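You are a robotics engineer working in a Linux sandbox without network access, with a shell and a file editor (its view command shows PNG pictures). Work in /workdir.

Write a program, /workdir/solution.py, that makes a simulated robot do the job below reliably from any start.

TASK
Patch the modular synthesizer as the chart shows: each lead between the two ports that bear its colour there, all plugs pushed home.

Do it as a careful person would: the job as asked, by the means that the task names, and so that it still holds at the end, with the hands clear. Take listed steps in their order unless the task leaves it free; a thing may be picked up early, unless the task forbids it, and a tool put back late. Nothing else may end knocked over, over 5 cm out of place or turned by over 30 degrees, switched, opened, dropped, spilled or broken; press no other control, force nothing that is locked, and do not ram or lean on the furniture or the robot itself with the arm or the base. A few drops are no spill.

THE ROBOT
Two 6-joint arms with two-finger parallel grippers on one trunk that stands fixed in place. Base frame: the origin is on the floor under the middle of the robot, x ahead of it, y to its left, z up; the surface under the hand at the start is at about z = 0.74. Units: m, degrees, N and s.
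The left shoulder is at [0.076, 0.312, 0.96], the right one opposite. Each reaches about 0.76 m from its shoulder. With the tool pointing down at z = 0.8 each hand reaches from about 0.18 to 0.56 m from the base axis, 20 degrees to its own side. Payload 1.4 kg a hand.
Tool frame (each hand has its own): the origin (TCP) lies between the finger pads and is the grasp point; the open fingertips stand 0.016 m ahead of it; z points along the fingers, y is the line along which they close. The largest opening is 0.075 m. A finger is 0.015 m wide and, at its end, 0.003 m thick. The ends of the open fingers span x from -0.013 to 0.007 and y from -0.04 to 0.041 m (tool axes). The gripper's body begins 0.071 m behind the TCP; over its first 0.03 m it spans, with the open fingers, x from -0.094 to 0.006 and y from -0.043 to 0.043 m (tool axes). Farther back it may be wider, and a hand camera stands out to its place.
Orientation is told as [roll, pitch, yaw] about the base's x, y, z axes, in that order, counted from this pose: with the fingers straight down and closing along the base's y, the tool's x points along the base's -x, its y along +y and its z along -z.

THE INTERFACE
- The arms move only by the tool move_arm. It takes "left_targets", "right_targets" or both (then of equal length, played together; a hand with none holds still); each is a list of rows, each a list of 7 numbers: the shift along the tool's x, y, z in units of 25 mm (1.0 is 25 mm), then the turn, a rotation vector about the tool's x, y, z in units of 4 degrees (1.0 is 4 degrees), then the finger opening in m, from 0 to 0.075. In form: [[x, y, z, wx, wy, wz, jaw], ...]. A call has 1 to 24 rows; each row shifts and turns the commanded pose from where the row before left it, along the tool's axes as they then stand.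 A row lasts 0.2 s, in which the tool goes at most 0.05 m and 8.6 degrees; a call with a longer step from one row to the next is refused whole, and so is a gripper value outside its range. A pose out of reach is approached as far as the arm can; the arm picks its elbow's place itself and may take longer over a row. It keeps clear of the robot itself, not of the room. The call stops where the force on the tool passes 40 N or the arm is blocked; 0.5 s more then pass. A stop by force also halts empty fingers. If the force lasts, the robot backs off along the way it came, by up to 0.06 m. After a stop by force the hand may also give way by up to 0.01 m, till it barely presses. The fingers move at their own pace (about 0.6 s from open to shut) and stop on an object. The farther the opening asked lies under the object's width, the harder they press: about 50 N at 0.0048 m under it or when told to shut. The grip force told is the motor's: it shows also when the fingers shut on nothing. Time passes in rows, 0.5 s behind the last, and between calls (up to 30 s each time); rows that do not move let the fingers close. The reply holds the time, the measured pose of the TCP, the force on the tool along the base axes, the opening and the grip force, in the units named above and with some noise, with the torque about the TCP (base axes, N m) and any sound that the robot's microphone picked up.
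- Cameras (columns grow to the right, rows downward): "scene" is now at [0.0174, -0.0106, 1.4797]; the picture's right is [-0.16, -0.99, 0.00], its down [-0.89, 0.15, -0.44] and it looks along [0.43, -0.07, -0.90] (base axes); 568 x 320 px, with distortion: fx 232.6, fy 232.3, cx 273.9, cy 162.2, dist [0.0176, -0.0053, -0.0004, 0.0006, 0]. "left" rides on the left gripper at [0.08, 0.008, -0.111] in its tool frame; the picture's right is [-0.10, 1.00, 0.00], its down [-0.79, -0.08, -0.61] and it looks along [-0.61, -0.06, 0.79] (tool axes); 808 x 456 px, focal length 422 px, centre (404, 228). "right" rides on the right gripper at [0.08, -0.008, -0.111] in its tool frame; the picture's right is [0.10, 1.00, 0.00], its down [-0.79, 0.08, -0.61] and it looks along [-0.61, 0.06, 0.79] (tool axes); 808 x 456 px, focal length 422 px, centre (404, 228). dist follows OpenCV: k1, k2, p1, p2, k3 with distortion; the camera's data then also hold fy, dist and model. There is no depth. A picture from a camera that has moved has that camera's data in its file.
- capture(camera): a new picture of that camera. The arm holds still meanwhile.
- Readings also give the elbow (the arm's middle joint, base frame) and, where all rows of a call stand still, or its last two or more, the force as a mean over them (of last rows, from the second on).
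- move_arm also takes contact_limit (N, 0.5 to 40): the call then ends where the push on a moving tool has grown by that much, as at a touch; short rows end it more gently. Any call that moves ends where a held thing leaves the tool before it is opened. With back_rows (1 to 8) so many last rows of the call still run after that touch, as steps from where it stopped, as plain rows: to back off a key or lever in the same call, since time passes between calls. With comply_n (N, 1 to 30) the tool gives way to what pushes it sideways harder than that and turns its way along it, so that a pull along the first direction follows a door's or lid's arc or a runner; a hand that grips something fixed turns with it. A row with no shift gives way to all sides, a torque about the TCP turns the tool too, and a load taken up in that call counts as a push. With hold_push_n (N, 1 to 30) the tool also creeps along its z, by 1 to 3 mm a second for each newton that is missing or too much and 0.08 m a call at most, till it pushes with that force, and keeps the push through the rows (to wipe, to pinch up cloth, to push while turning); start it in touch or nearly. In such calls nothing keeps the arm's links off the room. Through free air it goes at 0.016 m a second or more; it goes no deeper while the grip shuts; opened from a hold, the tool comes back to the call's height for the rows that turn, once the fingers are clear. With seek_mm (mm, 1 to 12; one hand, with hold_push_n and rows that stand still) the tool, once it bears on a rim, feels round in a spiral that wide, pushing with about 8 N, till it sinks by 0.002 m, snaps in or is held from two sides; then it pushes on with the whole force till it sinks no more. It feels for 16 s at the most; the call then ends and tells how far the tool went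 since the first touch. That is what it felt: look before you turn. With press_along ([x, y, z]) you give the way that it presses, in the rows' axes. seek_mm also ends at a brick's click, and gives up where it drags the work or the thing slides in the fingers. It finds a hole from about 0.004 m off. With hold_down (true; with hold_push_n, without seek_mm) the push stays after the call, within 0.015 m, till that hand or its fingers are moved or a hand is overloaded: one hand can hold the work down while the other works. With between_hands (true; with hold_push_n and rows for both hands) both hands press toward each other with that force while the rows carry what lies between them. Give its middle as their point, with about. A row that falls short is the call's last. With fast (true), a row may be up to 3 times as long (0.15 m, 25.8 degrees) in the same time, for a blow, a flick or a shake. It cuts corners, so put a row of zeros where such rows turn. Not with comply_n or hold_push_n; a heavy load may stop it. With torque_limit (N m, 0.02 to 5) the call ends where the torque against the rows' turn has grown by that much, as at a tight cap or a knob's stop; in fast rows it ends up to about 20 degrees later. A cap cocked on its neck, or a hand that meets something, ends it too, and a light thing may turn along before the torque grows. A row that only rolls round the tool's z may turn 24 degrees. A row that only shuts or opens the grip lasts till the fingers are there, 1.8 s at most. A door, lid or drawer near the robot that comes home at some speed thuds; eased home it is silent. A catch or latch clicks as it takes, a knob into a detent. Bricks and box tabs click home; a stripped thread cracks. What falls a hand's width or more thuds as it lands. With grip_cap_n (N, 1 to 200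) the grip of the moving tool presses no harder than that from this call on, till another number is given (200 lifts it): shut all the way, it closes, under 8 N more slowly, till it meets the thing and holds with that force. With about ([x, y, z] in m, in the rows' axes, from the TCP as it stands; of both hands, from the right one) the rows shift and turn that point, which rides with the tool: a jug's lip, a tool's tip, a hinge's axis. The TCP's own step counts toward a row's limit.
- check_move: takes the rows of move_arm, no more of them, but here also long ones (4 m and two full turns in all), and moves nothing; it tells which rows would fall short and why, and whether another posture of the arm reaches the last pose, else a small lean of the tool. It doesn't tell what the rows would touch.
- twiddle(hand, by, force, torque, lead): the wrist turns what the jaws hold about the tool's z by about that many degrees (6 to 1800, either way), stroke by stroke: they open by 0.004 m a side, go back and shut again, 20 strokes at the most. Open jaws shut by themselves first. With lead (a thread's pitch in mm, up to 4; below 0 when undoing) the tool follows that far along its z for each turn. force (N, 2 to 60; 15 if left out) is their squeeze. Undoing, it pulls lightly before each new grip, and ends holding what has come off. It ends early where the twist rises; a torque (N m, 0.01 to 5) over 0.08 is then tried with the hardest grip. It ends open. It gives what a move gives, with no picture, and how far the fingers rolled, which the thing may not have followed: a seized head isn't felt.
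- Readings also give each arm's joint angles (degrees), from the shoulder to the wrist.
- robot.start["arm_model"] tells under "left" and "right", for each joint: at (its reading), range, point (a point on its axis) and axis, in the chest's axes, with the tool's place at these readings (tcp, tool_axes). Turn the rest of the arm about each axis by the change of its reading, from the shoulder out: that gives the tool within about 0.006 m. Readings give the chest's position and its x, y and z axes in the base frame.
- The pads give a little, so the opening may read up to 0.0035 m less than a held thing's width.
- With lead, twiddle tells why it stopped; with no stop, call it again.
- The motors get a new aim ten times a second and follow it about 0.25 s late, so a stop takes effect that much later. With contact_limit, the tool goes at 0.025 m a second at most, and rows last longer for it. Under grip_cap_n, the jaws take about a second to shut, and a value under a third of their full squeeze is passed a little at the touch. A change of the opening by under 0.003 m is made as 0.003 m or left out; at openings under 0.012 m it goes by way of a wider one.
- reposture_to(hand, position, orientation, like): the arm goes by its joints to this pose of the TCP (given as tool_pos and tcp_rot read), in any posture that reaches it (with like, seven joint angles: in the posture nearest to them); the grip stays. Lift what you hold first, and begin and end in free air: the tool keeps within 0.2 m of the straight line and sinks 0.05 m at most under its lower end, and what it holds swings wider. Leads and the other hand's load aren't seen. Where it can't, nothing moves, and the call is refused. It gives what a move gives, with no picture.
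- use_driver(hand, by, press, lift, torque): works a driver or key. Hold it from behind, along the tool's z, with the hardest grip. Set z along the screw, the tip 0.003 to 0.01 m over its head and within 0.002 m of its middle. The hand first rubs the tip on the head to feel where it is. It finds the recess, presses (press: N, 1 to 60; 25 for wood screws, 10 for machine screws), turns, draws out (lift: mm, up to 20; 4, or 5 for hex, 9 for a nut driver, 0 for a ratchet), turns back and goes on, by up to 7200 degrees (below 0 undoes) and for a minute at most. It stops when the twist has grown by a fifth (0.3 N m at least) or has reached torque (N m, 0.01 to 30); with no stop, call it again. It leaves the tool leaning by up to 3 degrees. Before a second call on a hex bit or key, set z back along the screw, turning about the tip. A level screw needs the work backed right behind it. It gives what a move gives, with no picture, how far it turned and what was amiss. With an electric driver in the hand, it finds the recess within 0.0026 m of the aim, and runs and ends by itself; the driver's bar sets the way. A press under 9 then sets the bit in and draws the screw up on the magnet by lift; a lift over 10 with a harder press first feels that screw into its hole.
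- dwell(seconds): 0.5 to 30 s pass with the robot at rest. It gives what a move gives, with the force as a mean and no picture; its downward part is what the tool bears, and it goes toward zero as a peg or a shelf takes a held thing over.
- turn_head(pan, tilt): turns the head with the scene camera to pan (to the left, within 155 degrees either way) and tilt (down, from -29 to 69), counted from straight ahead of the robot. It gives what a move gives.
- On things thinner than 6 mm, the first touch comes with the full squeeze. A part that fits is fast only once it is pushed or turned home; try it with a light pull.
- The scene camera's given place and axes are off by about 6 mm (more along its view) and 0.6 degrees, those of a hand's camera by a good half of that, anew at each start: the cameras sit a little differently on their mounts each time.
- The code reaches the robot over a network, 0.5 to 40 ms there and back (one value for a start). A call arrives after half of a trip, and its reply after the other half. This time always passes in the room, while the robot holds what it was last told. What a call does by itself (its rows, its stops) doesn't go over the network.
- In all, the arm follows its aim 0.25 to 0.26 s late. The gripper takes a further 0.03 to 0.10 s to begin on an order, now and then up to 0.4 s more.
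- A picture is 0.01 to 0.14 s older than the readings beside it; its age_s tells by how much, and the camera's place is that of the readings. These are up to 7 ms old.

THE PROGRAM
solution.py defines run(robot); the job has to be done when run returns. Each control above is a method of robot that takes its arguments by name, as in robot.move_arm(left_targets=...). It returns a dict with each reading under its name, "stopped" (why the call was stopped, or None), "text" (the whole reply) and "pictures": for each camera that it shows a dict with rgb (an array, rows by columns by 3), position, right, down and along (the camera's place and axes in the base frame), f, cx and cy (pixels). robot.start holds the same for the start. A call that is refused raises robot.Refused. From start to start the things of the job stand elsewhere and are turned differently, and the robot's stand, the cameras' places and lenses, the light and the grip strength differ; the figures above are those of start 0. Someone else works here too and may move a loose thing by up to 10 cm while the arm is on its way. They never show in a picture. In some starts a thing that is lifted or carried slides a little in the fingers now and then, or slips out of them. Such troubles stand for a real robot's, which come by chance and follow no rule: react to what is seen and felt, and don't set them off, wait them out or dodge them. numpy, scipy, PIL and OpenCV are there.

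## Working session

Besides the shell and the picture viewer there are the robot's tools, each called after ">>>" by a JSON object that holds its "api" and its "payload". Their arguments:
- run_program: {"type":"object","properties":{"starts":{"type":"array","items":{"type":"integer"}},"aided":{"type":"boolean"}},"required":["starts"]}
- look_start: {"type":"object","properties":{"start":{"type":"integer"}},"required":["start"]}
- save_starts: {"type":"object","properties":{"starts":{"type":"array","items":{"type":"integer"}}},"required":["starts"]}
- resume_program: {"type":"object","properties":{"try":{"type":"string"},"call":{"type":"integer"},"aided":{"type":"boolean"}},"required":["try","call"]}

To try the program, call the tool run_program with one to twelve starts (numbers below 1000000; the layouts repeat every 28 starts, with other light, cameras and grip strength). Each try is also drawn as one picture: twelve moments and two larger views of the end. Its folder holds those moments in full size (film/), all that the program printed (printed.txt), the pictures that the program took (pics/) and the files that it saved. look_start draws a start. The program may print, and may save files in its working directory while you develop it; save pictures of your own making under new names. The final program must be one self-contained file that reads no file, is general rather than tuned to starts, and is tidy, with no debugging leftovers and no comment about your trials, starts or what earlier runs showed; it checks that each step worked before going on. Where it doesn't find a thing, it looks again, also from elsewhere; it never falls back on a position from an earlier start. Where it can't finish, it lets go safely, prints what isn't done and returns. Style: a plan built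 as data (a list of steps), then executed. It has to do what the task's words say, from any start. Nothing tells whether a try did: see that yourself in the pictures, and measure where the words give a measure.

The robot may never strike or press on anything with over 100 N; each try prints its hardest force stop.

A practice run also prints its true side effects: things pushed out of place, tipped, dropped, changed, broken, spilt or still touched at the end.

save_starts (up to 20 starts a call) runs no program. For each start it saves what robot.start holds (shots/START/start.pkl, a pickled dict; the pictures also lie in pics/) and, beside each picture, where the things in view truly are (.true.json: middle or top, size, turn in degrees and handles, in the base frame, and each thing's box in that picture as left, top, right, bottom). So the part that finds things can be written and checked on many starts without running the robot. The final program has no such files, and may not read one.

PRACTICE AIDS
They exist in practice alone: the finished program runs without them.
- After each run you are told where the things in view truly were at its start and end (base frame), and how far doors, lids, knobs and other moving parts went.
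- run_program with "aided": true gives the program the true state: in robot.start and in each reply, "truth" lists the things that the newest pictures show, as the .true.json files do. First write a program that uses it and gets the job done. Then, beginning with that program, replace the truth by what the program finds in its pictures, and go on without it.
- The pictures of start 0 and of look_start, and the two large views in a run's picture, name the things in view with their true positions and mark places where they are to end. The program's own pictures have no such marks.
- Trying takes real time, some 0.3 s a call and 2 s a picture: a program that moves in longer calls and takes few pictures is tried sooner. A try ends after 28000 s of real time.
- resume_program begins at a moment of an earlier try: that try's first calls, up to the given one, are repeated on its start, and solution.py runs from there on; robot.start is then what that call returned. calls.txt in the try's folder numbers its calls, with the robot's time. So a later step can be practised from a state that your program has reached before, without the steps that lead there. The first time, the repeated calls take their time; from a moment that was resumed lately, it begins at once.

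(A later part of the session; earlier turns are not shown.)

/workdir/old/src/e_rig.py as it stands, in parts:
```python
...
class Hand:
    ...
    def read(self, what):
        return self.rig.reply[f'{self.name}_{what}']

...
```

```bash
cd /workdir; ls; wc -l src/*.py dev.py; cat mk.sh; cat x1.py
```

```text
cal0.pkl
cal1.pkl
cal2.pkl
common.py
crop.py
dev.py
ed.py
holds.py
last.py
lf.sh
lg.sh
lib.py
mk.sh
mont.py
old
panels.pkl
pics
runs
shots
show.py
solution.py
src
start0
t1.py
t10.py
t11.py
t12.py
t13.py
t14.py
t15.py
t16.py
t17.py
t18.py
t19.py
t2.py
t3.py
t4.py
t5.py
t6.py
t7.py
t8.py
t9.py
view
x1.py
x2.py
x3.py
  140 src/a_geom.py
  125 src/b_panel.py
  170 src/c_arm.py
  333 src/d_plug.py
   89 src/e_chart.py
  288 src/f_rig.py
  594 src/g_job.py
   83 dev.py
 1822 total
#!/bin/bash
cat src/*.py dev.py "$@" > solution.py
```

```bash
cd /workdir; cat src/g_job.py
```

```text
# ---------------------------------------------------------------- the job

PICK_SLANT, TAKE_SLANT, SEAT_SLANT = 57.0, 63.0, 21.0
SEATABLE, TURNABLE = (2.0, 33.0), (2.0, 74.0)       # slants from which a plug is pushed home, or turned at the wall
HEADINGS = (35, 50, 65, 80, 20)     # of a hand over a port, turned inward from straight ahead; the handiest first
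# Pushes on a plug till it snaps in: the force (N), and the tilts (degrees) toward the camera and sideways.
PUSHES = ((24, 0, 0), (30, 0, 0), (30, -4, 0), (30, 4, 0), (30, 0, 3), (30, 0, -3), (30, -7, 0), (24, 0, 0))


class Job:
    def __init__(self, robot):
        self.rig = Rig(robot)
        self.hands = self.rig.hands
        self.leads = {}         # colour: its two ports, from the chart
        self.seated = {}        # port: colour
        self.nearest = {}       # colour: the hand that last saw that lead lying loose
        self.setbacks = 0       # in the step in work; each one changes the way in which it is tried again

    @property
    def panel(self):
        return self.rig.calibration.panel()

    @property
    def holders(self):
        return [hand for hand in self.hands if hand.held is not None]

    def rest_pose(self, hand):
        return frame(tool_axes(0, -10, 0), (0.27, 0.40 * hand.side, 1.0))

    def rest(self, *hands):
        self.rig.travel({hand: self.rest_pose(hand) for hand in hands or self.hands})

    # ------------------------------------------------------------ getting to know the scene

    def survey(self):
        """Finds the panel and the chart roughly, with the head's camera."""
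        rig = self.rig
        for hand in self.hands:
            hand.jaw = OPEN
        rig.move({hand: [frame(tool_axes(0, 0, 0), (0.25, 0.45 * hand.side, 1.02))] for hand in self.hands})
        if self.setbacks:
            rig.call('turn_head', pan=(0, 20, -20)[self.setbacks % 3], tilt=60)
        scene = rig.picture('scene')
        (panel_score, panel), (chart_score, chart) = find_panel_roughly(scene), find_chart(scene)
        LOG('survey', round(panel_score, 2), round(chart_score, 2))
        if panel_score < 0.4 or chart_score < 0.3:
            raise Trouble('the synthesizer or its chart is not to be seen')
        rig.calibration.place_panel(panel)
        rig.chart = stood_on_table(chart, scene.pose[:3, 3])

    def calibrate(self, hand):
        """Learns from the panel how a hand and its camera truly stand."""
        rig, views, sightings = self.rig, [], 0
        if self.setbacks:
            self.survey()
        for y, distance, bearing, dip in ((0, .28, 0, 56), (-.05, .22, -35, 55), (.06, .2, -80, 62),
                                          (0, .24, -10, 42), (.05, .22, 20, 60)):
            hand.go(hand.aimed_at(apply(self.panel, (0.03, y * hand.side, 0)), distance, bearing * hand.side, dip))
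            views.append(hand.look())
            seen = rig.sight_panel(hand, views[-1], None if sightings else find_panel_roughly(views[-1])[1]) is not None
            if seen and not sightings:
                hand.cast = colour_cast(views[-1], self.panel)
            sightings += seen
        LOG('cast', hand.cast, sightings)
        if sightings < 4:
            raise Trouble('the panel is not seen clearly enough')
        tips = find_finger_tips(views, hand.link.camera, hand.width) or []
        rig.calibration.tips[hand.name] = [(corner, (uv - views[0].c) / views[0].f) for corner, uv in tips]
        rig.calibration.fit()
        hand.calibrated = True
        self.rest(hand)

    def read_chart(self):
        rig, hand = self.rig, self.hands[1 - self.setbacks % 2]
        if self.setbacks > 1:
            scene = rig.picture('scene')
            rig.chart = stood_on_table(find_chart(scene)[1], scene.pose[:3, 3])
        aim, distance = apply(rig.chart, (0.045, 0, 0)), (0.40, 0.44, 0.46, 0.38)[self.setbacks % 4]
        hand.jaw = 0.0
        rig.travel(rig.choose({hand: hand.aimed_at(aim, distance, -12 * hand.side, dip)} for dip in (24, 18, 12)))
        view = hand.look()
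        self.rest(hand)
        score, chart = find_chart(view)
        KEEP(rig, view, 'chart')
        self.leads = read_dots(view, chart) if score > 0.5 else None
        LOG('chart', round(score, 2), self.leads)
        if not self.leads:
            raise Trouble('the chart cannot be read')
        rig.chart = stood_on_table(chart, view.pose[:3, 3])

    # ------------------------------------------------------------ fetching a lead

    def level(self, point):
        """The height of a plug's axis if it lies at this place."""
        over_case = box_distance(CASE[:, :2], apply(inverse(self.panel), point)[:2]) < 0
        return PANEL_Z + RADIUS if over_case else TABLE_Z + 0.012

    def loose_plugs(self, view, colour, least=0.5):
        """The plugs of a colour that a picture shows lying about."""
        found = [(score, plug) for score, plug in spot_plugs(view, colour, self.level)
                 if score > 0.4 and not behind_chart(self.rig.chart, view.pose[:3, 3], middle(plug))]
        for score, plug in found: LOG('   plug', colour, round(score, 2), np.round(middle(plug), 4), np.round(plug[1], 2), TRUE(self.rig, colour, plug))
        return [plug for score, plug in found if score > max(least, 0.85 * found[0][0])]

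    def vantages(self, colour):
        """Where to look for a lead: at the trays first, then over the whole table."""
        hands = sorted(self.hands, key=lambda hand: hand is not self.nearest.get(colour))
        spots = [(hand, 0.34, 0.315, 90, 88) for hand in hands]
        spots += [(hand, x, y, 0, 78) for y in (0.12, 0.36) for hand in hands for x in (0.40, 0.31, 0.49, 0.23)]
        for hand, x, y, bearing, dip in spots:
            aim = np.array([x, self.panel[1, 3] + y * hand.side, TABLE_Z + 0.02])
            yield hand, [hand.aimed_at(aim, 0.33, bearing * hand.side, dip - less) for less in (0, 12, 24)]

    def grasps(self, plugs):
        """Ways {hand: pose} to pick up one of these plugs, the handiest first, each with its plug and hold."""
        for slant in (PICK_SLANT, 72, -PICK_SLANT, 90, -90):
            for plug in sorted(plugs, key=lambda p: abs(p[0][0] - 0.35)):
                for hand in sorted(self.hands, key=lambda h: -h.side * plug[0][1]):
                    yield {hand: picking(plug, hold_at(slant))}, plug, hold_at(slant)

    def search(self, colour):
        """Looks for a loose plug that a hand can pick up: (hand, plug, hold)."""
        for hand, poses in self.vantages(colour):
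            try:
                hand.jaw = 0.0
                self.rig.travel(self.rig.choose({hand: pose, hand.other: self.rest_pose(hand.other)} for pose in poses))
                view = hand.look()
                for other in set(self.leads) - set(self.seated.values()) - set(self.nearest) - {colour}:
                    if len(self.loose_plugs(view, other)) == 2:
                        self.nearest[other] = hand
                plugs = self.loose_plugs(view, colour)
                KEEP(self.rig, view, 'loose_' + colour, *plugs)
                ways = list(self.grasps(plugs))
                best = self.rig.choose(({h: lifted(pose, 0.012) for h, pose in way[0].items()} for way in ways), alone=True, index=True)
            except Trouble as trouble:
                LOG('   search:', trouble)
                continue
            return (*ways[best][0], *ways[best][1:])
        raise Trouble(f'the {colour} lead is not to be found')

    def pick_up(self, colour):
        rig = self.rig
        hand, plug, hold = self.search(colour)
        self.nearest[colour], hand.jaw = hand, 0.028
        for height in (0.07, 0.018, 0.018):
            rig.travel({hand: lifted(picking(plug, hold), height), hand.other: self.rest_pose(hand.other)})
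            view = hand.look()
            mask_fingers(view, [(hand.pose, hand.width)], middle(plug))
            plugs = self.loose_plugs(view, colour, 0.45)
            KEEP(rig, view, 'loose_' + colour, *plugs)
            if not plugs:
                raise Trouble(f'the {colour} plug is no longer there')
            before, plug = plug, min(plugs, key=lambda p: np.linalg.norm(middle(p) - middle(plug)))
            if height < 0.05 and np.linalg.norm((middle(plug) - middle(before))[:2]) < 0.008:
                break
        grasp = picking(plug, hold)
        hand.go(lifted(grasp, 0.010))
        hand.settle(lifted(grasp, 0.010), 0.001, 2)
        hand.shift(-UP * 0.024, 0.002, contact_limit=6)
        self.close_on(hand, hold)
        hand.go(*(lifted(grasp, height) for height in (0.03, 0.10, 0.18) if hand.angles(lifted(grasp, height)) is not None))

    def close_on(self, hand, hold):
        hand.grip(0.0, grip_cap_n=200)
        if not 0.0075 < hand.width < 0.0125:
            hand.grip(0.028)
            raise Trouble('the fingers did not close on the plug')
        hand.held = hold

    # ------------------------------------------------------------ getting a plug into each hand

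    def hang_pose(self, holder):
        roll = np.radians(-90 if slant_of(holder.held) > -20 else 90) * holder.side
        return frame(tool_axes(0, -60, -30 * holder.side) @ turn(UP * roll), (0.35, 0.15 * holder.side, 1.22))

    def passing(self, holder):
        """Poses in which the hands pass each other between hanging a lead and holding it side by side."""
        side = holder.side
        return {holder: frame(tool_axes(-45 * side, -15, 30 * side), (0.39, 0.30 * side, 1.11)),
                holder.other: frame(tool_axes(0, -50, 50 * side), (0.34, 0.14 * side, 0.95))}

    def take_free_end(self, colour, holder):
        """Lets the lead hang from one hand and takes its other plug with the other."""
        rig, taker, side = self.rig, holder.other, holder.side
        high = self.hang_pose(holder)
        if gap(holder.pose, high)[0] > 0.02:
            self.rest(taker)
            here = holder.pose[:3, 3]
            holder.go(frame(high[:3, :3], (*(here[:2] * 0.8 + high[:2, 3] * 0.2), max(here[2], 1.13))), high, step=0.025, ease=True)
        around = holder.pose[:3, 3] - high[:3, :3] @ holder.held[1] * 0.055 + (0.018, 0.012 * side, -0.315)
        heading = compass((60, 45, 75)[self.setbacks % 3] * side)
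        try:
            self.catch(colour, taker, (around, -UP), heading)
        except Trouble:
            taker.resync()
            taker.shift(-heading * np.clip((taker.pose[:3, 3] - around) @ heading + 0.1, 0, 0.1), 0.02)
            raise
        CHECKPOINT(self, 'taken')
        passing, facing = self.passing(holder), self.facing(0.19)
        rig.move({hand: [passing[hand], facing[hand]] for hand in self.hands})

    def catch(self, colour, hand, plug, heading):
        """Closes in along a heading on a plug that hangs about where it is expected, and grips it."""
        around = plug[0]
        hold = hold_at(TAKE_SLANT, 0.0165, DEEP_PAD)

        def sight(spread):
            view = hand.look()
            mask_fingers(view, [(hand.pose, hand.width)], middle(plug))
            score, found = find_hanging(view, colour, middle(plug), spread)
            LOG('   hanging', round(score, 2), np.round((found[0] - around) * 1000, 1), np.round(found[1], 2), np.round((middle(carried(inverse(hand.pose), found)) - middle(hold)) * 1000, 1), TRUE(self.rig, colour, found))
            KEEP(self.rig, view, 'hang_' + colour, found)
            if score < 0.4:
                raise Trouble('the hanging plug is not to be seen')
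            return found

        def grasp(short=0.0):
            way = unit(plug[1] - heading * (plug[1] @ heading))
            return gripping((middle(plug) + way * BARREL / 2 - short * heading, way), hold, heading)

        hand.jaw = OPEN
        self.rig.travel({hand: lifted(grasp(0.09), 0.02)})
        plug = sight(0.025)
        hand.jaw = 0.04
        hand.go(grasp(0.045), step=0.015)
        plug = sight(0.01)
        hand.go(grasp(0.003), step=0.015)
        for _ in range(8):
            before, plug = plug, sight(0.008)
            if gap(grasp(), hand.pose)[0] > 0.007:
                hand.go(grasp(), step=0.015)
            elif np.linalg.norm(middle(plug) - middle(before)) < 0.007:
                hand.settle(frame(p=middle(plug) - middle(carried(hand.pose, hold))) @ hand.pose, 0.001, 3)
                self.close_on(hand, hold)
                view = hand.look()
                mask_fingers(view, [(hand.pose, hand.width)], middle(plug))
                score, hand.held = fit_hold([view], colour, hand.pose, hold, (0.005, 0.005, 8))
                LOG('   caught', round(score, 2), round(slant_of(hand.held), 1), np.round(np.array(grip_of(hand.held)) * 1000, 1))
                KEEP(self.rig, view, 'caught_' + colour, carried(hand.pose, hand.held))
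                if firmly_held(hand.held, TURNABLE, -0.003):
                    return
                hand.held = None
                hand.grip(0.04)
        raise Trouble('the hanging plug does not keep still')

    def hand_back(self, hand):
        """Lets go of a badly held plug so that it hangs from the other hand."""
        holder, side = hand.other, hand.other.side
        high = self.hang_pose(holder)
        low = frame(tool_axes(0, -55, 60 * side), high[:3, 3] + (0, 0.045 * side, -0.26))
        passing, facing = self.passing(holder), self.facing(0.19)
        self.rig.move({h: [facing[h], passing[h], last] for h, last in ((holder, high), (hand, low))})
        hand.held = None
        hand.grip(0.04)
        hand.go(frame(p=-0.08 * compass(60 * side)) @ low)

    # ------------------------------------------------------------ turning plugs in the fingers

    def facing(self, height=0.12):
        """Poses over the panel from which each hand sees the ports and the other's plug."""
        centre = apply(self.panel, (-0.005, 0, height)) * (1, 0.6, 1)
        return {hand: frame(tool_axes(0, -12, -28 * hand.side), centre + (0, 0.093 * hand.side, 0)) for hand in self.hands}

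    def measure(self, colour, hands, spread, tag):
        """Looks with both cameras and learns how these hands hold their plugs, which may have changed by spread
        (m, degrees). Gives the views, the panel as each hand has to take it, and the hands whose plugs were not seen."""
        views = {hand: hand.look() for hand in self.hands}
        panels = self.rig.sight_with_both(views)
        tools = {hand: view.pose @ inverse(hand.link.camera_in_tool()) for hand, view in views.items()}
        unseen = []
        for hand in hands:
            for view in views.values():
                mask_fingers(view, [(tools[h], h.width) for h in self.hands], middle(carried(tools[hand], hand.held)))
            for widths in (spread, (0.007, 0.004, 22)):
                score, hold = fit_hold(list(views.values()), colour, tools[hand], hand.held, widths)
                if min(score + 0.1, plug_score(views[hand], colour, carried(tools[hand], hold))) > 0.48:
                    break
            if score > 0.33:
                hand.held = hold
< truncated lines 282-291 >
... - depth, 0.09 * hand.side - 0.5 * self.panel[1, 3], -0.012)
        return frame(axes, apply(panel, spot) - axes @ tip_of(swivelled(hand.held, slant)))

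    def swivel(self, turning, panels):
        """Presses the pins against the case's back wall, lightly held, till the plugs lie nearly along the fingers."""
        rig = self.rig

        def pose(hand, done, depth, height=0.0):
            if hand not in turning:
                done, depth = 0, -0.012
            slant = slant_of(hand.held) * (1 - done) + SEAT_SLANT * done
            return lifted(self.wall_pose(hand, slant, depth, panels[hand]), height)

        rig.move({h: [pose(h, 0, -0.012, 0.11), pose(h, 0, -0.008, 0.02), pose(h, 0, -0.008)] for h in self.hands})
        CHECKPOINT(self, 'wall')
        rig.squeeze(turning, 3)
        rig.move({hand: [pose(hand, done, depth) for done, depth in ((0, 0.002), (0.25, 0.007), (1, 0.008))]
                  for hand in turning}, step=0.003, contact_limit=25)
        outward = self.panel[:3, 0]
        for _ in range(3):
            short = {hand: (hand.pose - pose(hand, 1, 0))[:3, 3] @ outward for hand in turning}
            LOG('   short', np.round(np.array(list(short.values())) * 1000, 1))
            if max(short.values()) < 0.0015:
                break
            rig.play({hand: [frame(p=-outward * np.clip(by, 0, 0.005)) @ hand.commanded] for hand, by in short.items()})
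        rig.squeeze(turning, 200)
        for hand in turning:
            hand.held = swivelled(hand.held, SEAT_SLANT)
        facing = self.facing()
        rig.move({h: [pose(h, 0, -0.01), pose(h, 0, -0.01, 0.12), facing[h]] for h in self.hands})

    def ready_both(self, colour):
        """Gets both held plugs fit for the ports. Tells whether they are; if not, a badly held one now hangs free."""
        self.rig.move({hand: [lifted(hand.pose, max(0.0, pose[2, 3] - hand.pose[2, 3])), pose]
                       for hand, pose in self.facing().items()})
        for attempt in range(3):
            _, panels, unseen = self.measure(colour, self.hands, (0.003, 0.003, 9), 'before' if attempt == 0 else 'after')
            for hand in self.hands:
                if hand in unseen or not firmly_held(hand.held, TURNABLE):
                    self.hand_back(hand)
                    return False
            turning = [hand for hand in self.hands if not firmly_held(hand.held, SEATABLE)]
            if not turning:
                return True
            self.swivel(turning, panels)
        raise Trouble('a plug does not turn in the fingers')

    # ------------------------------------------------------------ plugging in

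    def station(self, hand, hold, port, headings=HEADINGS):
        """Poses for a hand over a port, with room to rock a plug in, and for the other hand to watch from the side."""
        side, spot = hand.side, apply(self.panel, PORTS[port])
        options = [{hand: gripping((spot + UP * 0.024, -UP), hold, compass(-heading * side)),
                    hand.other: frame(tool_axes(0, -18, bearing * side), spot + (ahead, -apart * side, 0.09))}
                   for heading in headings
                   for apart, ahead, bearing in ((0.15, 0, 45), (0.17, 0, 45), (0.15, 0.03, 60), (0.17, -0.03, 40))]
        rocked = frame(turn(np.radians([0, -8, 0])), (0, 0, 0.018))
        return options[self.rig.choose(({**o, hand: o[hand] @ rocked} for o in options), room=0.018, index=True)]

    def seat(self, colour, hand, port):
        rig = self.rig
        for attempt in range(3):
            station = self.station(hand, hand.held, port, np.roll(HEADINGS, -attempt))
            rise = 0.02 if attempt else 0.08
            rig.move({h: [lifted(pose, rise if h is hand else 0.03), pose] for h, pose in station.items()})
            CHECKPOINT(self, 'over')
            for _ in range(2):
                views, panels, _ = self.measure(colour, [hand], (0.002, 0.0012, 4), 'seat')
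                spot = apply(panels[hand], PORTS[port])
                if not firmly_held(hand.held, (-5, 40), 0.0025):
                    raise Trouble('the plug has slid in the fingers')
                error = tip_of(carried(hand.pose, hand.held)) - spot
                LOG('   tip - port', np.round(error * 1000, 1), np.round(carried(hand.pose, hand.held)[1], 2))
                if np.linalg.norm(error[:2]) < 0.008:
                    break
                hand.go(gripping((spot + UP * 0.024, -UP), hand.held, -station[hand][:3, 0]))
            if attempt:
                aside = cord_across(views[hand], set(self.seated.values()), apply(self.panel, PORTS[port]))
                if aside is not None:
                    self.brush(hand, spot, aside)
            self.lower_pin(hand, spot, -station[hand][:3, 0])
            if self.push_home(hand, spot):
                self.seated[port] = colour
                return self.let_go(hand)
            hand.shift(UP * 0.035, 0.005)
            hand.resync()
        raise Trouble('the plug does not go home')

    def brush(self, hand, spot, way):
        """Brushes a cord off a port with the held plug's pin."""
        for along, height in ((-0.007, 0.008), (-0.007, 0.0015), (0.003, 0.0015), (0.013, 0.0012), (0.009, 0.008)):
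            miss = spot + along * way + height * UP - tip_of(carried(hand.pose, hand.held))
            hand.settle(frame(p=miss) @ hand.pose, 0.001, 2)

    def lower_pin(self, hand, spot, heading):
        """Lowers the pin till it touches; where that is beside the port's mouth, it aims anew."""
        aim = spot - 0.0005 * heading * (1, 1, 0)
        for retry in range(3):
            goal = gripping((aim + UP * (PIN + 0.006), -UP), hand.held, heading)
            if retry:
                hand.shift(UP * 0.007)
            if gap(goal, hand.pose)[1] > 1.5:
                hand.go(goal)
            hand.settle(goal, 0.001, 3)
            hand.shift(-UP * (PIN + 0.008), 0.002, contact_limit=8)
            miss = tip_of(carried(hand.pose, hand.held)) - spot
            LOG('   nose', round((miss[2] + PIN) * 1000, 1), np.round(miss * 1000, 1))
            if miss[2] < -0.002 or np.linalg.norm(miss[:2]) < 0.0012:
                return
            aim = aim - 0.6 * np.clip(miss, -0.003, 0.003) * (1, 1, 0)

    def push_home(self, hand, spot):
        """Feels the pin into the port and pushes, rocking the plug if it binds. Tells whether it snapped in."""
        def depth():
            return spot[2] - tip_of(carried(hand.pose, hand.held))[2]

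        def push(rows, force, **options):
            down = [float(v) for v in -UP @ hand.pose[:3, :3]]
            reply = hand.send(rows, hold_push_n=force, press_along=down, **options)
            hand.resync()
            self.rig.check_holds()
            LOG('   nose', round((PIN - depth()) * 1000, 1), 'snap' in reply['text'])
            return 'snap' in reply['text']

        if depth() < 0.0025:
            if push([[0.0] * 7] * 4, PUSHES[0][0], seek_mm=6):
                return True
            if depth() < 0.006:
                return False
        for before, now in zip(PUSHES[:1] + PUSHES, PUSHES):
            _, pitch, lean = np.subtract(now, before) / 4 / 6
            rows = [[0.0] * 7] * 2 + [[0, 0, 0, float(lean), float(pitch), 0, 0]] * 6
            if push(rows, now[0], about=[float(v) for v in hand.held[0]]):
                return True
        return False

    def let_go(self, hand):
        """Takes the push off a seated plug, opens and draws back."""
        push = self.rig.reply[hand.name + '_ft_force'][2]
        hand.shift(UP * np.clip((push - 3) / 3500, 0.0002, 0.006))
        hand.held = None
        hand.grip(0.02)
        hand.go(hand.pose @ frame(p=(0.004, 0, -0.03)), lifted(hand.pose @ frame(p=(0.03, 0, -0.06)), 0.02))

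    def regrip(self, hand, port, height=0.0):
        """Grips the plug that stands in a port, so far from home. Gives the port's place."""
        rig, hold = self.rig, hold_at(SEAT_SLANT, 0.016)
        station = self.station(hand, hold, port)
        heading, hand.jaw = -station[hand][:3, 0], 0.022
        station[hand] = lifted(station[hand] @ frame(p=(0.03, 0, -0.03)), 0.01)
        rig.move({h: [lifted(pose, 0.04), pose] for h, pose in station.items()})
        spot = apply(rig.sight_with_both({h: h.look() for h in self.hands})[hand], PORTS[port])
        grasp = gripping((spot + UP * height, -UP), hold, heading)
        hand.go(grasp @ frame(p=(0.015, 0, -0.015)), grasp, step=0.01)
        hand.settle(grasp, 0.001, 2)
        self.close_on(hand, hold)
        return spot

    def unplug(self, hand, port):
        """Draws a lead's one seated plug out again."""
        self.regrip(hand, port)
        del self.seated[port]
        hand.shift(UP * 0.03, 0.003)
        hand.resync()
        hand.go(lifted(hand.pose, 0.06))

    # ------------------------------------------------------------ one lead, whatever has happened to it

    def patch(self, colour):
        ports = self.leads.get(colour, ())
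        for _ in range(12):
            done = [port for port in ports if port in self.seated]
            if len(done) == len(ports):
                return
            if done:
                self.unplug(self.holders[0].other if self.holders else self.hands[ports.index(done[0])], done[0])
            elif not self.holders:
                self.pick_up(colour)
                CHECKPOINT(self, 'picked')
            elif len(self.holders) == 1:
                self.take_free_end(colour, self.holders[0])
            elif self.ready_both(colour):
                CHECKPOINT(self, 'turned')
                for hand, port in zip(self.hands, ports):
                    self.seat(colour, hand, port)
                    CHECKPOINT(self, 'seated')
        raise Trouble('the plugs cannot be got into a good hold')

    # ------------------------------------------------------------ checking the work

    def faults(self):
        """Looks at the plugs that went in. Gives {port: height} of those not seen home; no height if not seen at all."""
        rig, doubtful = self.rig, dict.fromkeys(self.seated, (0.36, None))
        for y, bearing, dip in ((0.06, -10, 50), (0.09, -45, 50), (0.06, 20, 56)):
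            for hand in self.hands:
                if not any(PORTS[port][1] * hand.side > 0 for port in doubtful):
                    continue
                aim, hand.jaw = apply(self.panel, (0.035, y * hand.side, 0.01)), 0.0
                rig.travel(rig.choose({hand: hand.aimed_at(aim, 0.25, bearing * hand.side, dip + more),
                                       hand.other: self.rest_pose(hand.other)} for more in (0, 6, -6, 12)))
                view = hand.look()
                rig.sight_with_both({hand: view})
                KEEP(rig, view, 'end')
                for port in list(doubtful):
                    spot = apply(self.panel, PORTS[port])
                    mask_fingers(view, [(hand.pose, hand.width)], spot)
                    score, height = find_standing(view, self.seated[port], spot)
                    LOG('   standing', port, self.seated[port], round(score, 2), round(height * 1000, 1))
                    doubtful[port] = best_of([doubtful[port], (score, height)])
                    if score > 0.36 and height < 0.002:
                        del doubtful[port]
        self.rest()
        return {port: height for port, (_, height) in doubtful.items()}

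    def inspect(self):
        """Checks that every plug is still home, and mends what is not."""
        faults = self.faults()
        LOG('faults', faults)
        for port, height in faults.items():
            colour = self.seated.pop(port)
            if height is not None:
                hand = self.hands[self.leads[colour].index(port)]
                if self.push_home(hand, self.regrip(hand, port, height)):
                    self.seated[port] = colour
                self.let_go(hand)
        for colour, ports in self.leads.items():
            if set(ports) & set(faults):
                self.patch(colour)
        if faults:
            raise Trouble('a plug had come loose')

    # ------------------------------------------------------------ after trouble

    def back_off(self):
        """Grips firmly what is held, frees the empty fingers and rises clear."""
        for hand in self.hands:
            hand.resync()
            hand.grip(0.0 if hand.held is not None else max(hand.jaw, 0.022), grip_cap_n=200)
        self.rig.move({h: [lifted(h.pose, np.clip(0.92 - h.pose[2, 3], 0, 0.12))] for h in self.hands}, step=0.02)

    def put_down(self):
        """Lays what is held on the table beside the case; on the panel if the lead's other end is in."""
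        if len(self.holders) == 2:
            self.hand_back(self.hands[1])
        for hand in self.holders:
            if len(self.seated) % 2:
                hand.go(self.facing(0.06)[hand], step=0.02)
            else:
                low = frame(tool_axes(0, -30, -80 * hand.side), (0.34, self.panel[1, 3] + 0.24 * hand.side, 0.785))
                self.rig.travel({hand: frame(p=(0, 0.12 * hand.side, 0.22)) @ low, hand.other: self.rest_pose(hand.other)})
                hand.go(low, step=0.02)
            hand.held = None
            hand.grip(0.03)
            hand.go(lifted(hand.pose, 0.08))


# ---------------------------------------------------------------- the plan

Step = namedtuple('Step', 'name action arguments tries vital')


def make_plan(job):
    plan = [Step('find the synthesizer', job.survey, (), 4, True)]
    plan += [Step(f'gauge the {hand.name} arm', job.calibrate, (hand,), 3, True) for hand in job.hands[::-1]]
    plan += [Step('read the chart', job.read_chart, (), 6, True)]
    plan += [Step(f'patch the {colour} lead', job.patch, (colour,), 10, False) for colour in LEAD_HUES]
    plan += [Step('check that all plugs are home', job.inspect, (), 3, False)]
    return plan


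def attempt(action, *arguments):
    """Carries out an action. Gives the trouble that ended it, or None."""
    try:
        action(*arguments)
    except Trouble as trouble:
        LOG('TROUBLE', trouble)
        return trouble
    return None


def execute(job, step):
    """Tries a step till it has worked. Tells whether it has."""
    LOG('=======', step.arguments[0] if step.action == job.patch else step.name)
    for job.setbacks in range(step.tries):
        trouble = attempt(step.action, *step.arguments)
        if trouble is None:
            CHECKPOINT(job, 'done')
            return True
        DEV_TROUBLE(job)
        attempt(job.back_off)
    print(f'Not done: {step.name}, because {trouble}.')
    return False


def run(robot):
    job = Job(Counted(robot))
    plan = make_plan(job)
    for k, step in enumerate(plan):
        if not execute(job, step):
            attempt(job.put_down)
            if step.vital or job.holders:
                print('Not done either:', ', '.join(later.name for later in plan[k + 1:]))
                break
    attempt(job.rest)
```

```bash
cd /workdir; sed -n 278,294p src/g_job.py; cat src/f_rig.py; cat dev.py
```

```text
                if min(score + 0.1, plug_score(views[hand], colour, carried(tools[hand], hold))) > 0.48:
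                    break
            if score > 0.33:
                hand.held = hold
            else:
                unseen.append(hand)
            LOG('   hold', hand.name, round(score, 2) if widths is spread else str(round(score, 2)) + '1', np.round(hold[0] * 1000, 1), round(slant_of(hold), 1), np.round(np.array(grip_of(hold)) * 1000, 1), TRUTH(self.rig, colour, hand))
            for view in views.values(): KEEP(self.rig, view, f'{tag}_{colour}_{hand.name}', carried(tools[hand], hold))
        return views, panels, unseen

    def wall_pose(self, hand, slant, depth, panel):
        """The tool pose that has the pin's tip so deep in the case's back wall, with the plug turned to this slant."""
        axes = panel[:3, :3] @ tool_axes(0, -17, -8 * hand.side)
        spot = (CASE[1, 0] + PIN_RADIUS - depth, 0.09 * hand.side - 0.5 * self.panel[1, 3], -0.012)
        return frame(axes, apply(panel, spot) - axes @ tip_of(swivelled(hand.held, slant)))

    def swivel(self, turning, panels):


# ---------------------------------------------------------------- moving and looking

OPEN = 0.075
SWING_ROWS = 5      # one swing of a hanging lead; a move that starts and ends over as many rows leaves it calm
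# Balls (x, y, z, radius) that cover a hand behind its fingertips, in its tool frame.
HAND_BALLS = np.array([(-0.008, 0, -0.018, 0.020), (-0.022, 0, -0.048, 0.034), (-0.044, 0, -0.088, 0.056),
                       (-0.044, 0, -0.135, 0.045), (-0.055, 0, -0.185, 0.050), (0.086, 0, -0.120, 0.032),
                       (0.030, 0, -0.135, 0.022)])
BALL_RADII = np.r_[HAND_BALLS[:, 3], [0.048] * 9]
BASE_PLATE = np.array([(-0.3, -0.5, 0.78), (0.155, 0.5, 0.86)])
HEAD_POST = np.array([(-0.1, -0.04, 0.78), (0.06, 0.04, 1.5)])
CASE = np.array([(-0.030, -0.165, -0.048), (0.109, 0.165, 0.0)])
PATCH_FIELD = np.array([(-0.006, -0.143, 0.0), (0.082, 0.143, 0.036)])


class Trouble(Exception):
    """A step did not work."""


def lifted(pose, height):
    return frame(p=UP * height) @ pose


def compass(degrees):
    return np.array([np.cos(np.radians(degrees)), np.sin(np.radians(degrees)), 0])


def box_distance(box, points):
    beyond = np.maximum(box[0] - points, points - box[1])
    return np.linalg.norm(np.maximum(beyond, 0), axis=-1) + np.minimum(beyond.max(-1), 0)


def balls(tool, pivots, axes):
    """The centres of the balls that cover a hand and its arm."""
    motor = pivots[4] + 0.012 * axes[4] * np.sign(axes[4] @ (pivots[4] - pivots[5]))
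    return np.vstack([apply(tool, HAND_BALLS[:, :3]), motor, np.linspace(pivots[3], pivots[2], 5),
                      np.linspace(pivots[2], pivots[1], 4)[1:]])


class Hand:
    """One arm, moved and read in true poses."""

    def __init__(self, rig, name):
        self.rig, self.name = rig, name
        self.side = 1 if name == 'left' else -1
        self.link = Linkage(rig.robot.start, name)
        self.commanded = self.told
        self.jaw = min(self.width, OPEN)
        self.held = None            # the plug in the fingers, in the tool frame
        self.cast = np.array([0.03, 0.08], np.float32)
        self.calibrated = False

    @property
    def other(self):
        return self.rig.hands[self.name == 'left']

    @property
    def told(self):
        return tool_pose(self.rig.reply, self.name)

    @property
    def q(self):
        rounded = np.radians(self.rig.reply[self.name + '_joint angles'])[self.link.used]
        q = self.link.solve(self.told, rounded)
        return rounded if q is None else q

    @property
    def pose(self):
        return self.link.true_pose(self.q)

    @property
    def width(self):
        return self.rig.reply[self.name + '_gripper_width']

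    def angles(self, pose, spare=1.0):
        """The joint angles for a pose, or None if they come within spare degrees of a limit."""
        q = self.link.angles_for(pose, self.q)
        return q if self.link.slack(q) >= spare else None

    def rows(self, poses):
        """The rows of move_arm that lead the commanded pose through these poses, as they are read."""
        steps = [inverse(a) @ b for a, b in zip([self.commanded] + poses, poses)]
        return [[float(v) for v in (*step[:3, 3] / 0.025, *np.degrees(rotvec(step[:3, :3])) / 4, self.jaw)]
                for step in steps]

    def send(self, rows, **options):
        return self.rig.call('move_arm', **{self.name + '_targets': rows}, **options)

    def resync(self):
        self.commanded = self.told

    def go(self, *poses, **options):
        return self.rig.move({self: poses}, **options)

    def shift(self, by, step=0.01, **options):
        """Shifts the commanded pose in a straight line. Tells whether it got there without a stop."""
        n = int(np.linalg.norm(by) / step) + 1
        return self.rig.play({self: [frame(p=np.asarray(by) * (k + 1) / n) @ self.commanded for k in range(n)]}, **options)

    def settle(self, pose, within=0.0007, tries=4):
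        """Works the rest of the error out against the joints' friction."""
        for _ in range(tries):
            error = pose[:3, 3] - self.pose[:3, 3]
            LOG('   settle', np.round(error * 1000, 1), round(gap(pose, self.pose)[1], 1))
            if np.linalg.norm(error) < within:
                break
            self.shift(error)

    def grip(self, jaw, **options):
        self.jaw = jaw
        self.send([[0, 0, 0, 0, 0, 0, jaw]], **options)

    def look(self):
        view = self.rig.picture(self.name)
        view.pose, view.cast = self.pose @ self.link.camera_in_tool(), self.cast
        return view

    def aimed_at(self, point, distance, bearing, dip):
        """The tool pose whose camera sees the point, from a bearing and down by dip (degrees), clear of the fingers."""
        axes = tool_axes(0, dip - 64, bearing)
        return frame(axes, point - axes @ (self.link.camera[:3, 3] + distance * np.array([-0.44, 0, 0.90])))


class Rig:
    """The robot, with what it has learnt about itself and about the room."""

    def __init__(self, robot):
        self.robot, self.reply = robot, robot.start
        self.hands = [Hand(self, name) for name in HANDS]
        self.calibration = Calibration({hand.name: hand.link for hand in self.hands})
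        self.panel = Panel()
        self.chart = chart_pose(0.50, 0.0, 0.0)

    def call(self, control, **arguments):
        try:
            self.reply = getattr(self.robot, control)(**arguments)
        except self.robot.Refused as refusal:
            raise Trouble(f'a call was refused: {refusal}')
        return self.reply

    def picture(self, camera):
        return View(self.robot.capture(camera=camera)['pictures'][camera])

    def clearance(self, angles, alone=False):
        """The least room (m) round the arms that have these joint angles; an arm left out stays where it is."""
        true, told = {}, {}
        for hand in self.hands:
            link, q = hand.link, angles[hand] if hand in angles else hand.q
            true[hand], told[hand] = balls(*link.chain(q + link.offsets, link.seat())), balls(*link.chain(q))
        rooms = [(np.linalg.norm(a[:, None] - b[None], axis=2) - BALL_RADII[:, None] - BALL_RADII).min()
                 for a, b in (true.values(), told.values()) if not alone]
        for hand in angles:
            centres = true[hand]
            distances = [centres[:, 2] - TABLE_Z, box_distance(CARD, apply(inverse(self.chart), centres)) - 0.01]
            distances += [box_distance(box, c) for box in (BASE_PLATE, HEAD_POST) for c in (centres, told[hand])]
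            if self.calibration.rough:
                local = apply(inverse(self.calibration.panel()), centres)
                distances += [box_distance(CASE, local), box_distance(PATCH_FIELD, local) + (np.arange(len(local)) < 2)]
            margins = np.min(distances, 0) - BALL_RADII
            rooms.append(margins[:-2].min())
        return min(rooms)

    def choose(self, options, room=0.008, spare=6.0, alone=False, index=False):
        """The first of the options {hand: pose} that is in reach and clear, else the clearest."""
        best = (-0.004, None)
        for k, option in enumerate(options):
            angles = {hand: hand.angles(pose, spare) for hand, pose in option.items()}
            if all(q is not None for q in angles.values()):
                clearance = self.clearance(angles, alone)
                if clearance > best[0]:
                    best = (clearance, k if index else option)
                if clearance >= room:
                    break
        if best[1] is None:
            raise Trouble('no pose in reach is clear')
        return best[1]

    def play(self, paths, **options):
        """Leads the commanded poses along paths {hand: poses}. Tells whether they got through without a stop."""
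        for first in range(0, max(map(len, paths.values())), 24):
            parts = {hand: poses[first:first + 24] for hand, poses in paths.items()}
            reply = self.call('move_arm', **{hand.name + '_targets': hand.rows(part) for hand, part in parts.items()},
                              **options)
            for hand, part in parts.items():
                hand.commanded = hand.told if reply['stopped'] else part[-1]
            if reply['stopped']:
                self.check_holds()
                return False
        self.check_holds()
        return True

    def squeeze(self, hands, newtons):
        self.call('move_arm', **{hand.name + '_targets': [[0.0] * 7] for hand in hands}, grip_cap_n=newtons)

    def check_holds(self):
        lost = [hand for hand in self.hands if hand.held is not None and hand.width < 0.006]
        for hand in lost:
            hand.held = None
        if lost:
            raise Trouble('a plug has slipped out')

    def joint_paths(self, goals):
        """Closely spaced joint angles {hand: angles} from the commanded poses through goals {hand: poses}."""
        paths = {}
        for hand, poses in goals.items():
            start = hand.link.solve(hand.commanded, hand.q)
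            stops = [hand.q if start is None else start] + [hand.angles(pose) for pose in poses]
            if any(q is None for q in stops):
                return None
            paths[hand] = np.vstack([stops[:1]] + [np.linspace(a, b, 13)[1:] for a, b in zip(stops, stops[1:])])
        return paths

    def move(self, goals, step=0.035, spin=7.5, ease=False, **options):
        """Moves the hands through goals {hand: poses}, by their joints. Only a call with options may stop early."""
        paths = self.joint_paths(goals)
        if paths is None:
            raise Trouble('a pose is out of reach')
        tools = [[hand.link.chain(q)[0] for q in path] for hand, path in paths.items()]
        costs = np.max([[np.max(np.divide(gap(a, b), (step, spin))) for a, b in zip(t, t[1:])] for t in tools], 0)
        along = np.r_[0, np.cumsum(costs + 1e-9)]
        paces = np.ones(int(along[-1]) + 1)
        if ease:
            paces = np.convolve(paces, np.ones(SWING_ROWS))
        marks = np.minimum(np.cumsum(paces) / paces.sum(), 1) * along[-1]
        done = self.play({hand: [hand.link.chain(q)[0] for q in interp1d(along, path, axis=0)(marks)]
                          for hand, path in paths.items()}, **options)
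        if options:
            return done
        misses = np.array([gap(hand.commanded, hand.told) for hand in goals])
        LOG('   arrived', np.round(misses * [1000, 1], 1).tolist())
        for hand, (distance, angle) in zip(goals, misses):
            if distance > 0.007 or angle > 2.5:
                hand.resync()
        if not done or (misses > (0.025, 10)).any():
            raise Trouble('a move was stopped or fell short')
        return True

    def travel(self, goals, **pace):
        """Moves the hands to goals {hand: pose} by the lowest way that is clear."""
        best, starts = (-np.inf, None), {hand: hand.pose for hand in goals}
        rest = {hand: hand.q for hand in self.hands if hand not in goals}
        for up, down in ((0, 0), (0.06, 0), (0, 0.06), (0.06, 0.06), (0.12, 0.06), (0.06, 0.12), (0.12, 0.12), (0.2, 0.2)):
            route = {hand: [lifted(starts[hand], up)] * bool(up) + [lifted(goal, down)] * bool(down) + [goal]
                     for hand, goal in goals.items()}
            paths = self.joint_paths(route)
            if paths is None:
                continue
            rooms = [self.clearance({**rest, **dict(zip(paths, qs))}) for qs in list(zip(*paths.values()))[::2]]
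            room = min(rooms) - min(rooms[0], rooms[-1], 0.02)
            best = max(best, (room, route), key=lambda item: item[0])
            if room > -0.002:
                break
        LOG('   travel', round(best[0], 3), best[1] and [len(r) for r in best[1].values()])
        if best[0] < -0.03:
            raise Trouble('there is no clear way')
        self.move(best[1], **pace)

    def sight_panel(self, hand, view, guess=None):
        """Finds the panel in a hand's picture and learns from it. Gives the panel's pose as that hand has to take
        it, and sets the picture's pose by the panel; or gives None."""
        expected = inverse(view.pose) @ (self.calibration.panel() if guess is None else guess)
        found = self.panel.locate(view, expected, hand.calibrated and guess is None)
        if found is None:
            LOG('   panel', hand.name, 'not found')
            return None
        in_camera, places = found
        if not self.panel.learnt:
            self.panel.learn(view, in_camera)
        seen = hand.pose @ hand.link.camera_in_tool() @ in_camera
        if hand.calibrated and np.linalg.norm(apply(seen - self.calibration.panel(), places), axis=1).mean() > 0.006:
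            LOG('   PANEL MOVED', np.round(seen[:3, 3], 4))
            self.calibration.place_panel(seen)
        self.calibration.add(hand.name, hand.q, in_camera, places)
        self.calibration.fit()
        view.pose = self.calibration.panel() @ inverse(in_camera)
        LOG('   panel', hand.name, len(places), np.round(gap(view.pose @ inverse(hand.link.camera_in_tool()), hand.pose) * np.array([1000, 1]), 1))
        return hand.pose @ hand.link.camera_in_tool() @ in_camera

    def sight_with_both(self, views):
        """sight_panel for pictures {hand: view}, of which one at least has to show the panel."""
        panels = {hand: self.sight_panel(hand, view) for hand, view in views.items()}
        if all(panel is None for panel in panels.values()):
            panels = {hand: self.sight_panel(hand, view, find_panel_roughly(view)[1]) for hand, view in views.items()}
        if all(panel is None for panel in panels.values()):
            raise Trouble('the panel is not to be seen')
        return {hand: self.calibration.panel() if panel is None else panel for hand, panel in panels.items()}
import pickle, time, os
_log = None
def LOG(*a):
    global _log
    if _log is None: _log = open('log.txt', 'w')
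    print(*a, file=_log, flush=True)
class Counted:
    def __init__(self, robot, n=0): self._r = robot; self.n = n; self.start = robot.start; self.Refused = robot.Refused; self.truth = None; self.synth = None
    def __getattr__(self, k):
        f = getattr(self._r, k)
        def g(**kw):
            r = f(**kw); self.n += 1
            if k == 'capture':
                self.truth = (self.truth or [])[-40:] + list(r.get('truth') or [])
                self.synth = ([getattr(self, 'synth')] + [t for t in self.truth if 'synth' in t['name']])[-1]
                LOG(f'#{self.n} capture', kw['camera'])
            elif 'time' in r:
                hs = [h for h in HANDS if h + '_targets' in kw]
                extra = [l[:150] for l in r['text'].split('\n') if not l.startswith(('left_', 'right_', 'left joints', 'right joints', 'chest', 'head', 'time', 'stopped', 'stops so far'))]
                LOG(f'#{self.n} {k} t={r["time"]}', {a: b for a, b in kw.items() if 'targets' not in a and a != 'press_along'} or '',
                    *[f"{h[0].upper()} {len(kw[h + '_targets'])} {r[h + '_tool_pos']} F{r[h + '_ft_force']} w{r[h + '_gripper_width']}/{r[h + '_gripper_force']}" for h in hs], (r['stopped'] or '')[:110], extra or '')
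            return r
        return g
def KEEP(rig, view, tag, *plugs):
    """saves a view with its pose and plugs for later study"""
    name = f'v{rig.robot.n:04d}_{tag}'
    while os.path.exists(name + '.pkl'): name += '+'
    ok, png = cv2.imencode('.jpg', view.rgb[..., ::-1], [1, 97])
    pickle.dump(dict(jpg=png, pose=view.pose, f=view.f, c=view.c, dist=view.dist, cast=view.cast, plugs=plugs,
                     truth=[(t['name'], np.array(t['centre']) - gauge(rig), t.get('tilt')) for t in (rig.robot.truth or [])[-30:] if 'plug' in t['name']],
                     tools=[(h.pose, h.width) for h in rig.hands], cams=[h.link.camera_in_tool() for h in rig.hands],
                     panel=rig.calibration.panel() if rig.calibration.rough else None), open(name + '.pkl', 'wb'))
def CHECKPOINT(job, name):
    rig = job.rig; robot = rig.robot; rig.robot = None; sheet = rig.panel.sheet; rig.panel.sheet = None; reply = rig.reply
    rig.reply = {k: v for k, v in reply.items() if k != 'pictures'}
    import io
    class P(pickle.Pickler):
        def reducer_override(self, o):
            if isinstance(o, type) and globals().get(o.__name__) is o: return str, ('CLS' + o.__name__,)
            return NotImplemented
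    def flat(o): return {k: v for k, v in o.__dict__.items()}
    st = dict(n=robot.n, start={k: v for k, v in robot.start.items()}, reply=rig.reply, chart=rig.chart,
              hands=[({k: v for k, v in flat(h).items() if k not in ('rig', 'link')}, flat(h.link)) for h in rig.hands],
              cal={k: v for k, v in flat(rig.calibration).items() if k != 'linkages'}, panel={k: v for k, v in flat(rig.panel).items() if k != 'sheet'},
              job={k: ({c: h.name for c, h in v.items()} if k == 'nearest' else v) for k, v in flat(job).items() if k not in ('rig', 'hands', 'troubles')})
    st['start'] = dict(st['start'], pictures={k: dict(p, rgb=p['rgb'][:8, :8]) for k, p in st['start']['pictures'].items()})
    pickle.dump(st, open(f'ck_{robot.n}_{name}.pkl', 'wb')); LOG('CHECKPOINT', name, robot.n)
    rig.robot, rig.panel.sheet, rig.reply = robot, sheet, reply
def restore(robot, path):
    st = pickle.load(open(path, 'rb'))
    r = Counted(robot, st['n']); r.start = st['start']; job = Job(r); rig = job.rig; rig.reply = st['reply']; rig.chart = st['chart']
    for h, (d, l) in zip(rig.hands, st['hands']): h.__dict__.update(d); h.link.__dict__.update(l)
    rig.calibration.__dict__.update(st['cal']); rig.panel.__dict__.update(st['panel']); job.__dict__.update(st['job'])
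    for h in rig.hands: h.calibrated = True
    job.nearest = {c: rig.hands[HANDS.index(n)] for c, n in job.nearest.items()}
    return job
def draw_plug(view, plug, im=None, col=(255, 0, 255), S=1):
    im = view.rgb.copy() if im is None else im
    for uv in outlines(view, (plug[0][None], plug[1][None]))[0][0]:
        if np.all(np.abs(uv) < 5000): cv2.circle(im, tuple(np.round((uv + .5) * S - .5).astype(int).tolist()), 1, col, -1)
    return im
def gauge(rig):
    t = getattr(rig.robot, 'synth', None)
    return np.zeros(3) if t is None else (np.array(t['centre']) - apply(rig.calibration.panel(), (0.0395, 0, 0))) * (1, 1, 0)
def true_plug(rig, colour, c, within):
    ts = [t for t in rig.robot.truth or [] if t['name'].startswith(colour + ' plug') and np.linalg.norm(np.array(t['centre']) - gauge(rig) - c) < within]
    return (np.array(ts[-1]['centre']) - gauge(rig), ts[-1].get('tilt')) if ts else None
def TRUTH(rig, colour, hand):
    plug = carried(hand.pose, hand.held)
    return f"tilt {np.degrees(np.arccos(-plug[1][2])):.1f} " + TRUE(rig, colour, plug)
def TRUE(rig, colour, plug):
    t = true_plug(rig, colour, middle(plug), 0.04)
    return '' if not t else f"true d {np.round((t[0] - middle(plug)) * 1000, 1)} tilt {t[1]}"
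def DEV_FIX(rig, colour, plug, around):
    t = true_plug(rig, colour, around, 0.12)
    if t and np.linalg.norm(t[0] - middle(plug)) > 0.008:
        LOG('   DEV_FIX used'); return t[0] - UP * 0.011, -UP
    return plug
def DEV_TROUBLE(job):
    job.troubles = getattr(job, 'troubles', 0) + 1
    CHECKPOINT(job, 'trouble')
    if job.troubles >= MAX_TROUBLES: raise SystemExit
MAX_TROUBLES = 12
```

```bash
cd /workdir; ./mk.sh x1.py; python -c "import ast;ast.parse(open('solution.py').read())"; python -m pyflakes solution.py 2>/dev/null | head
```

```text
(no output)
```

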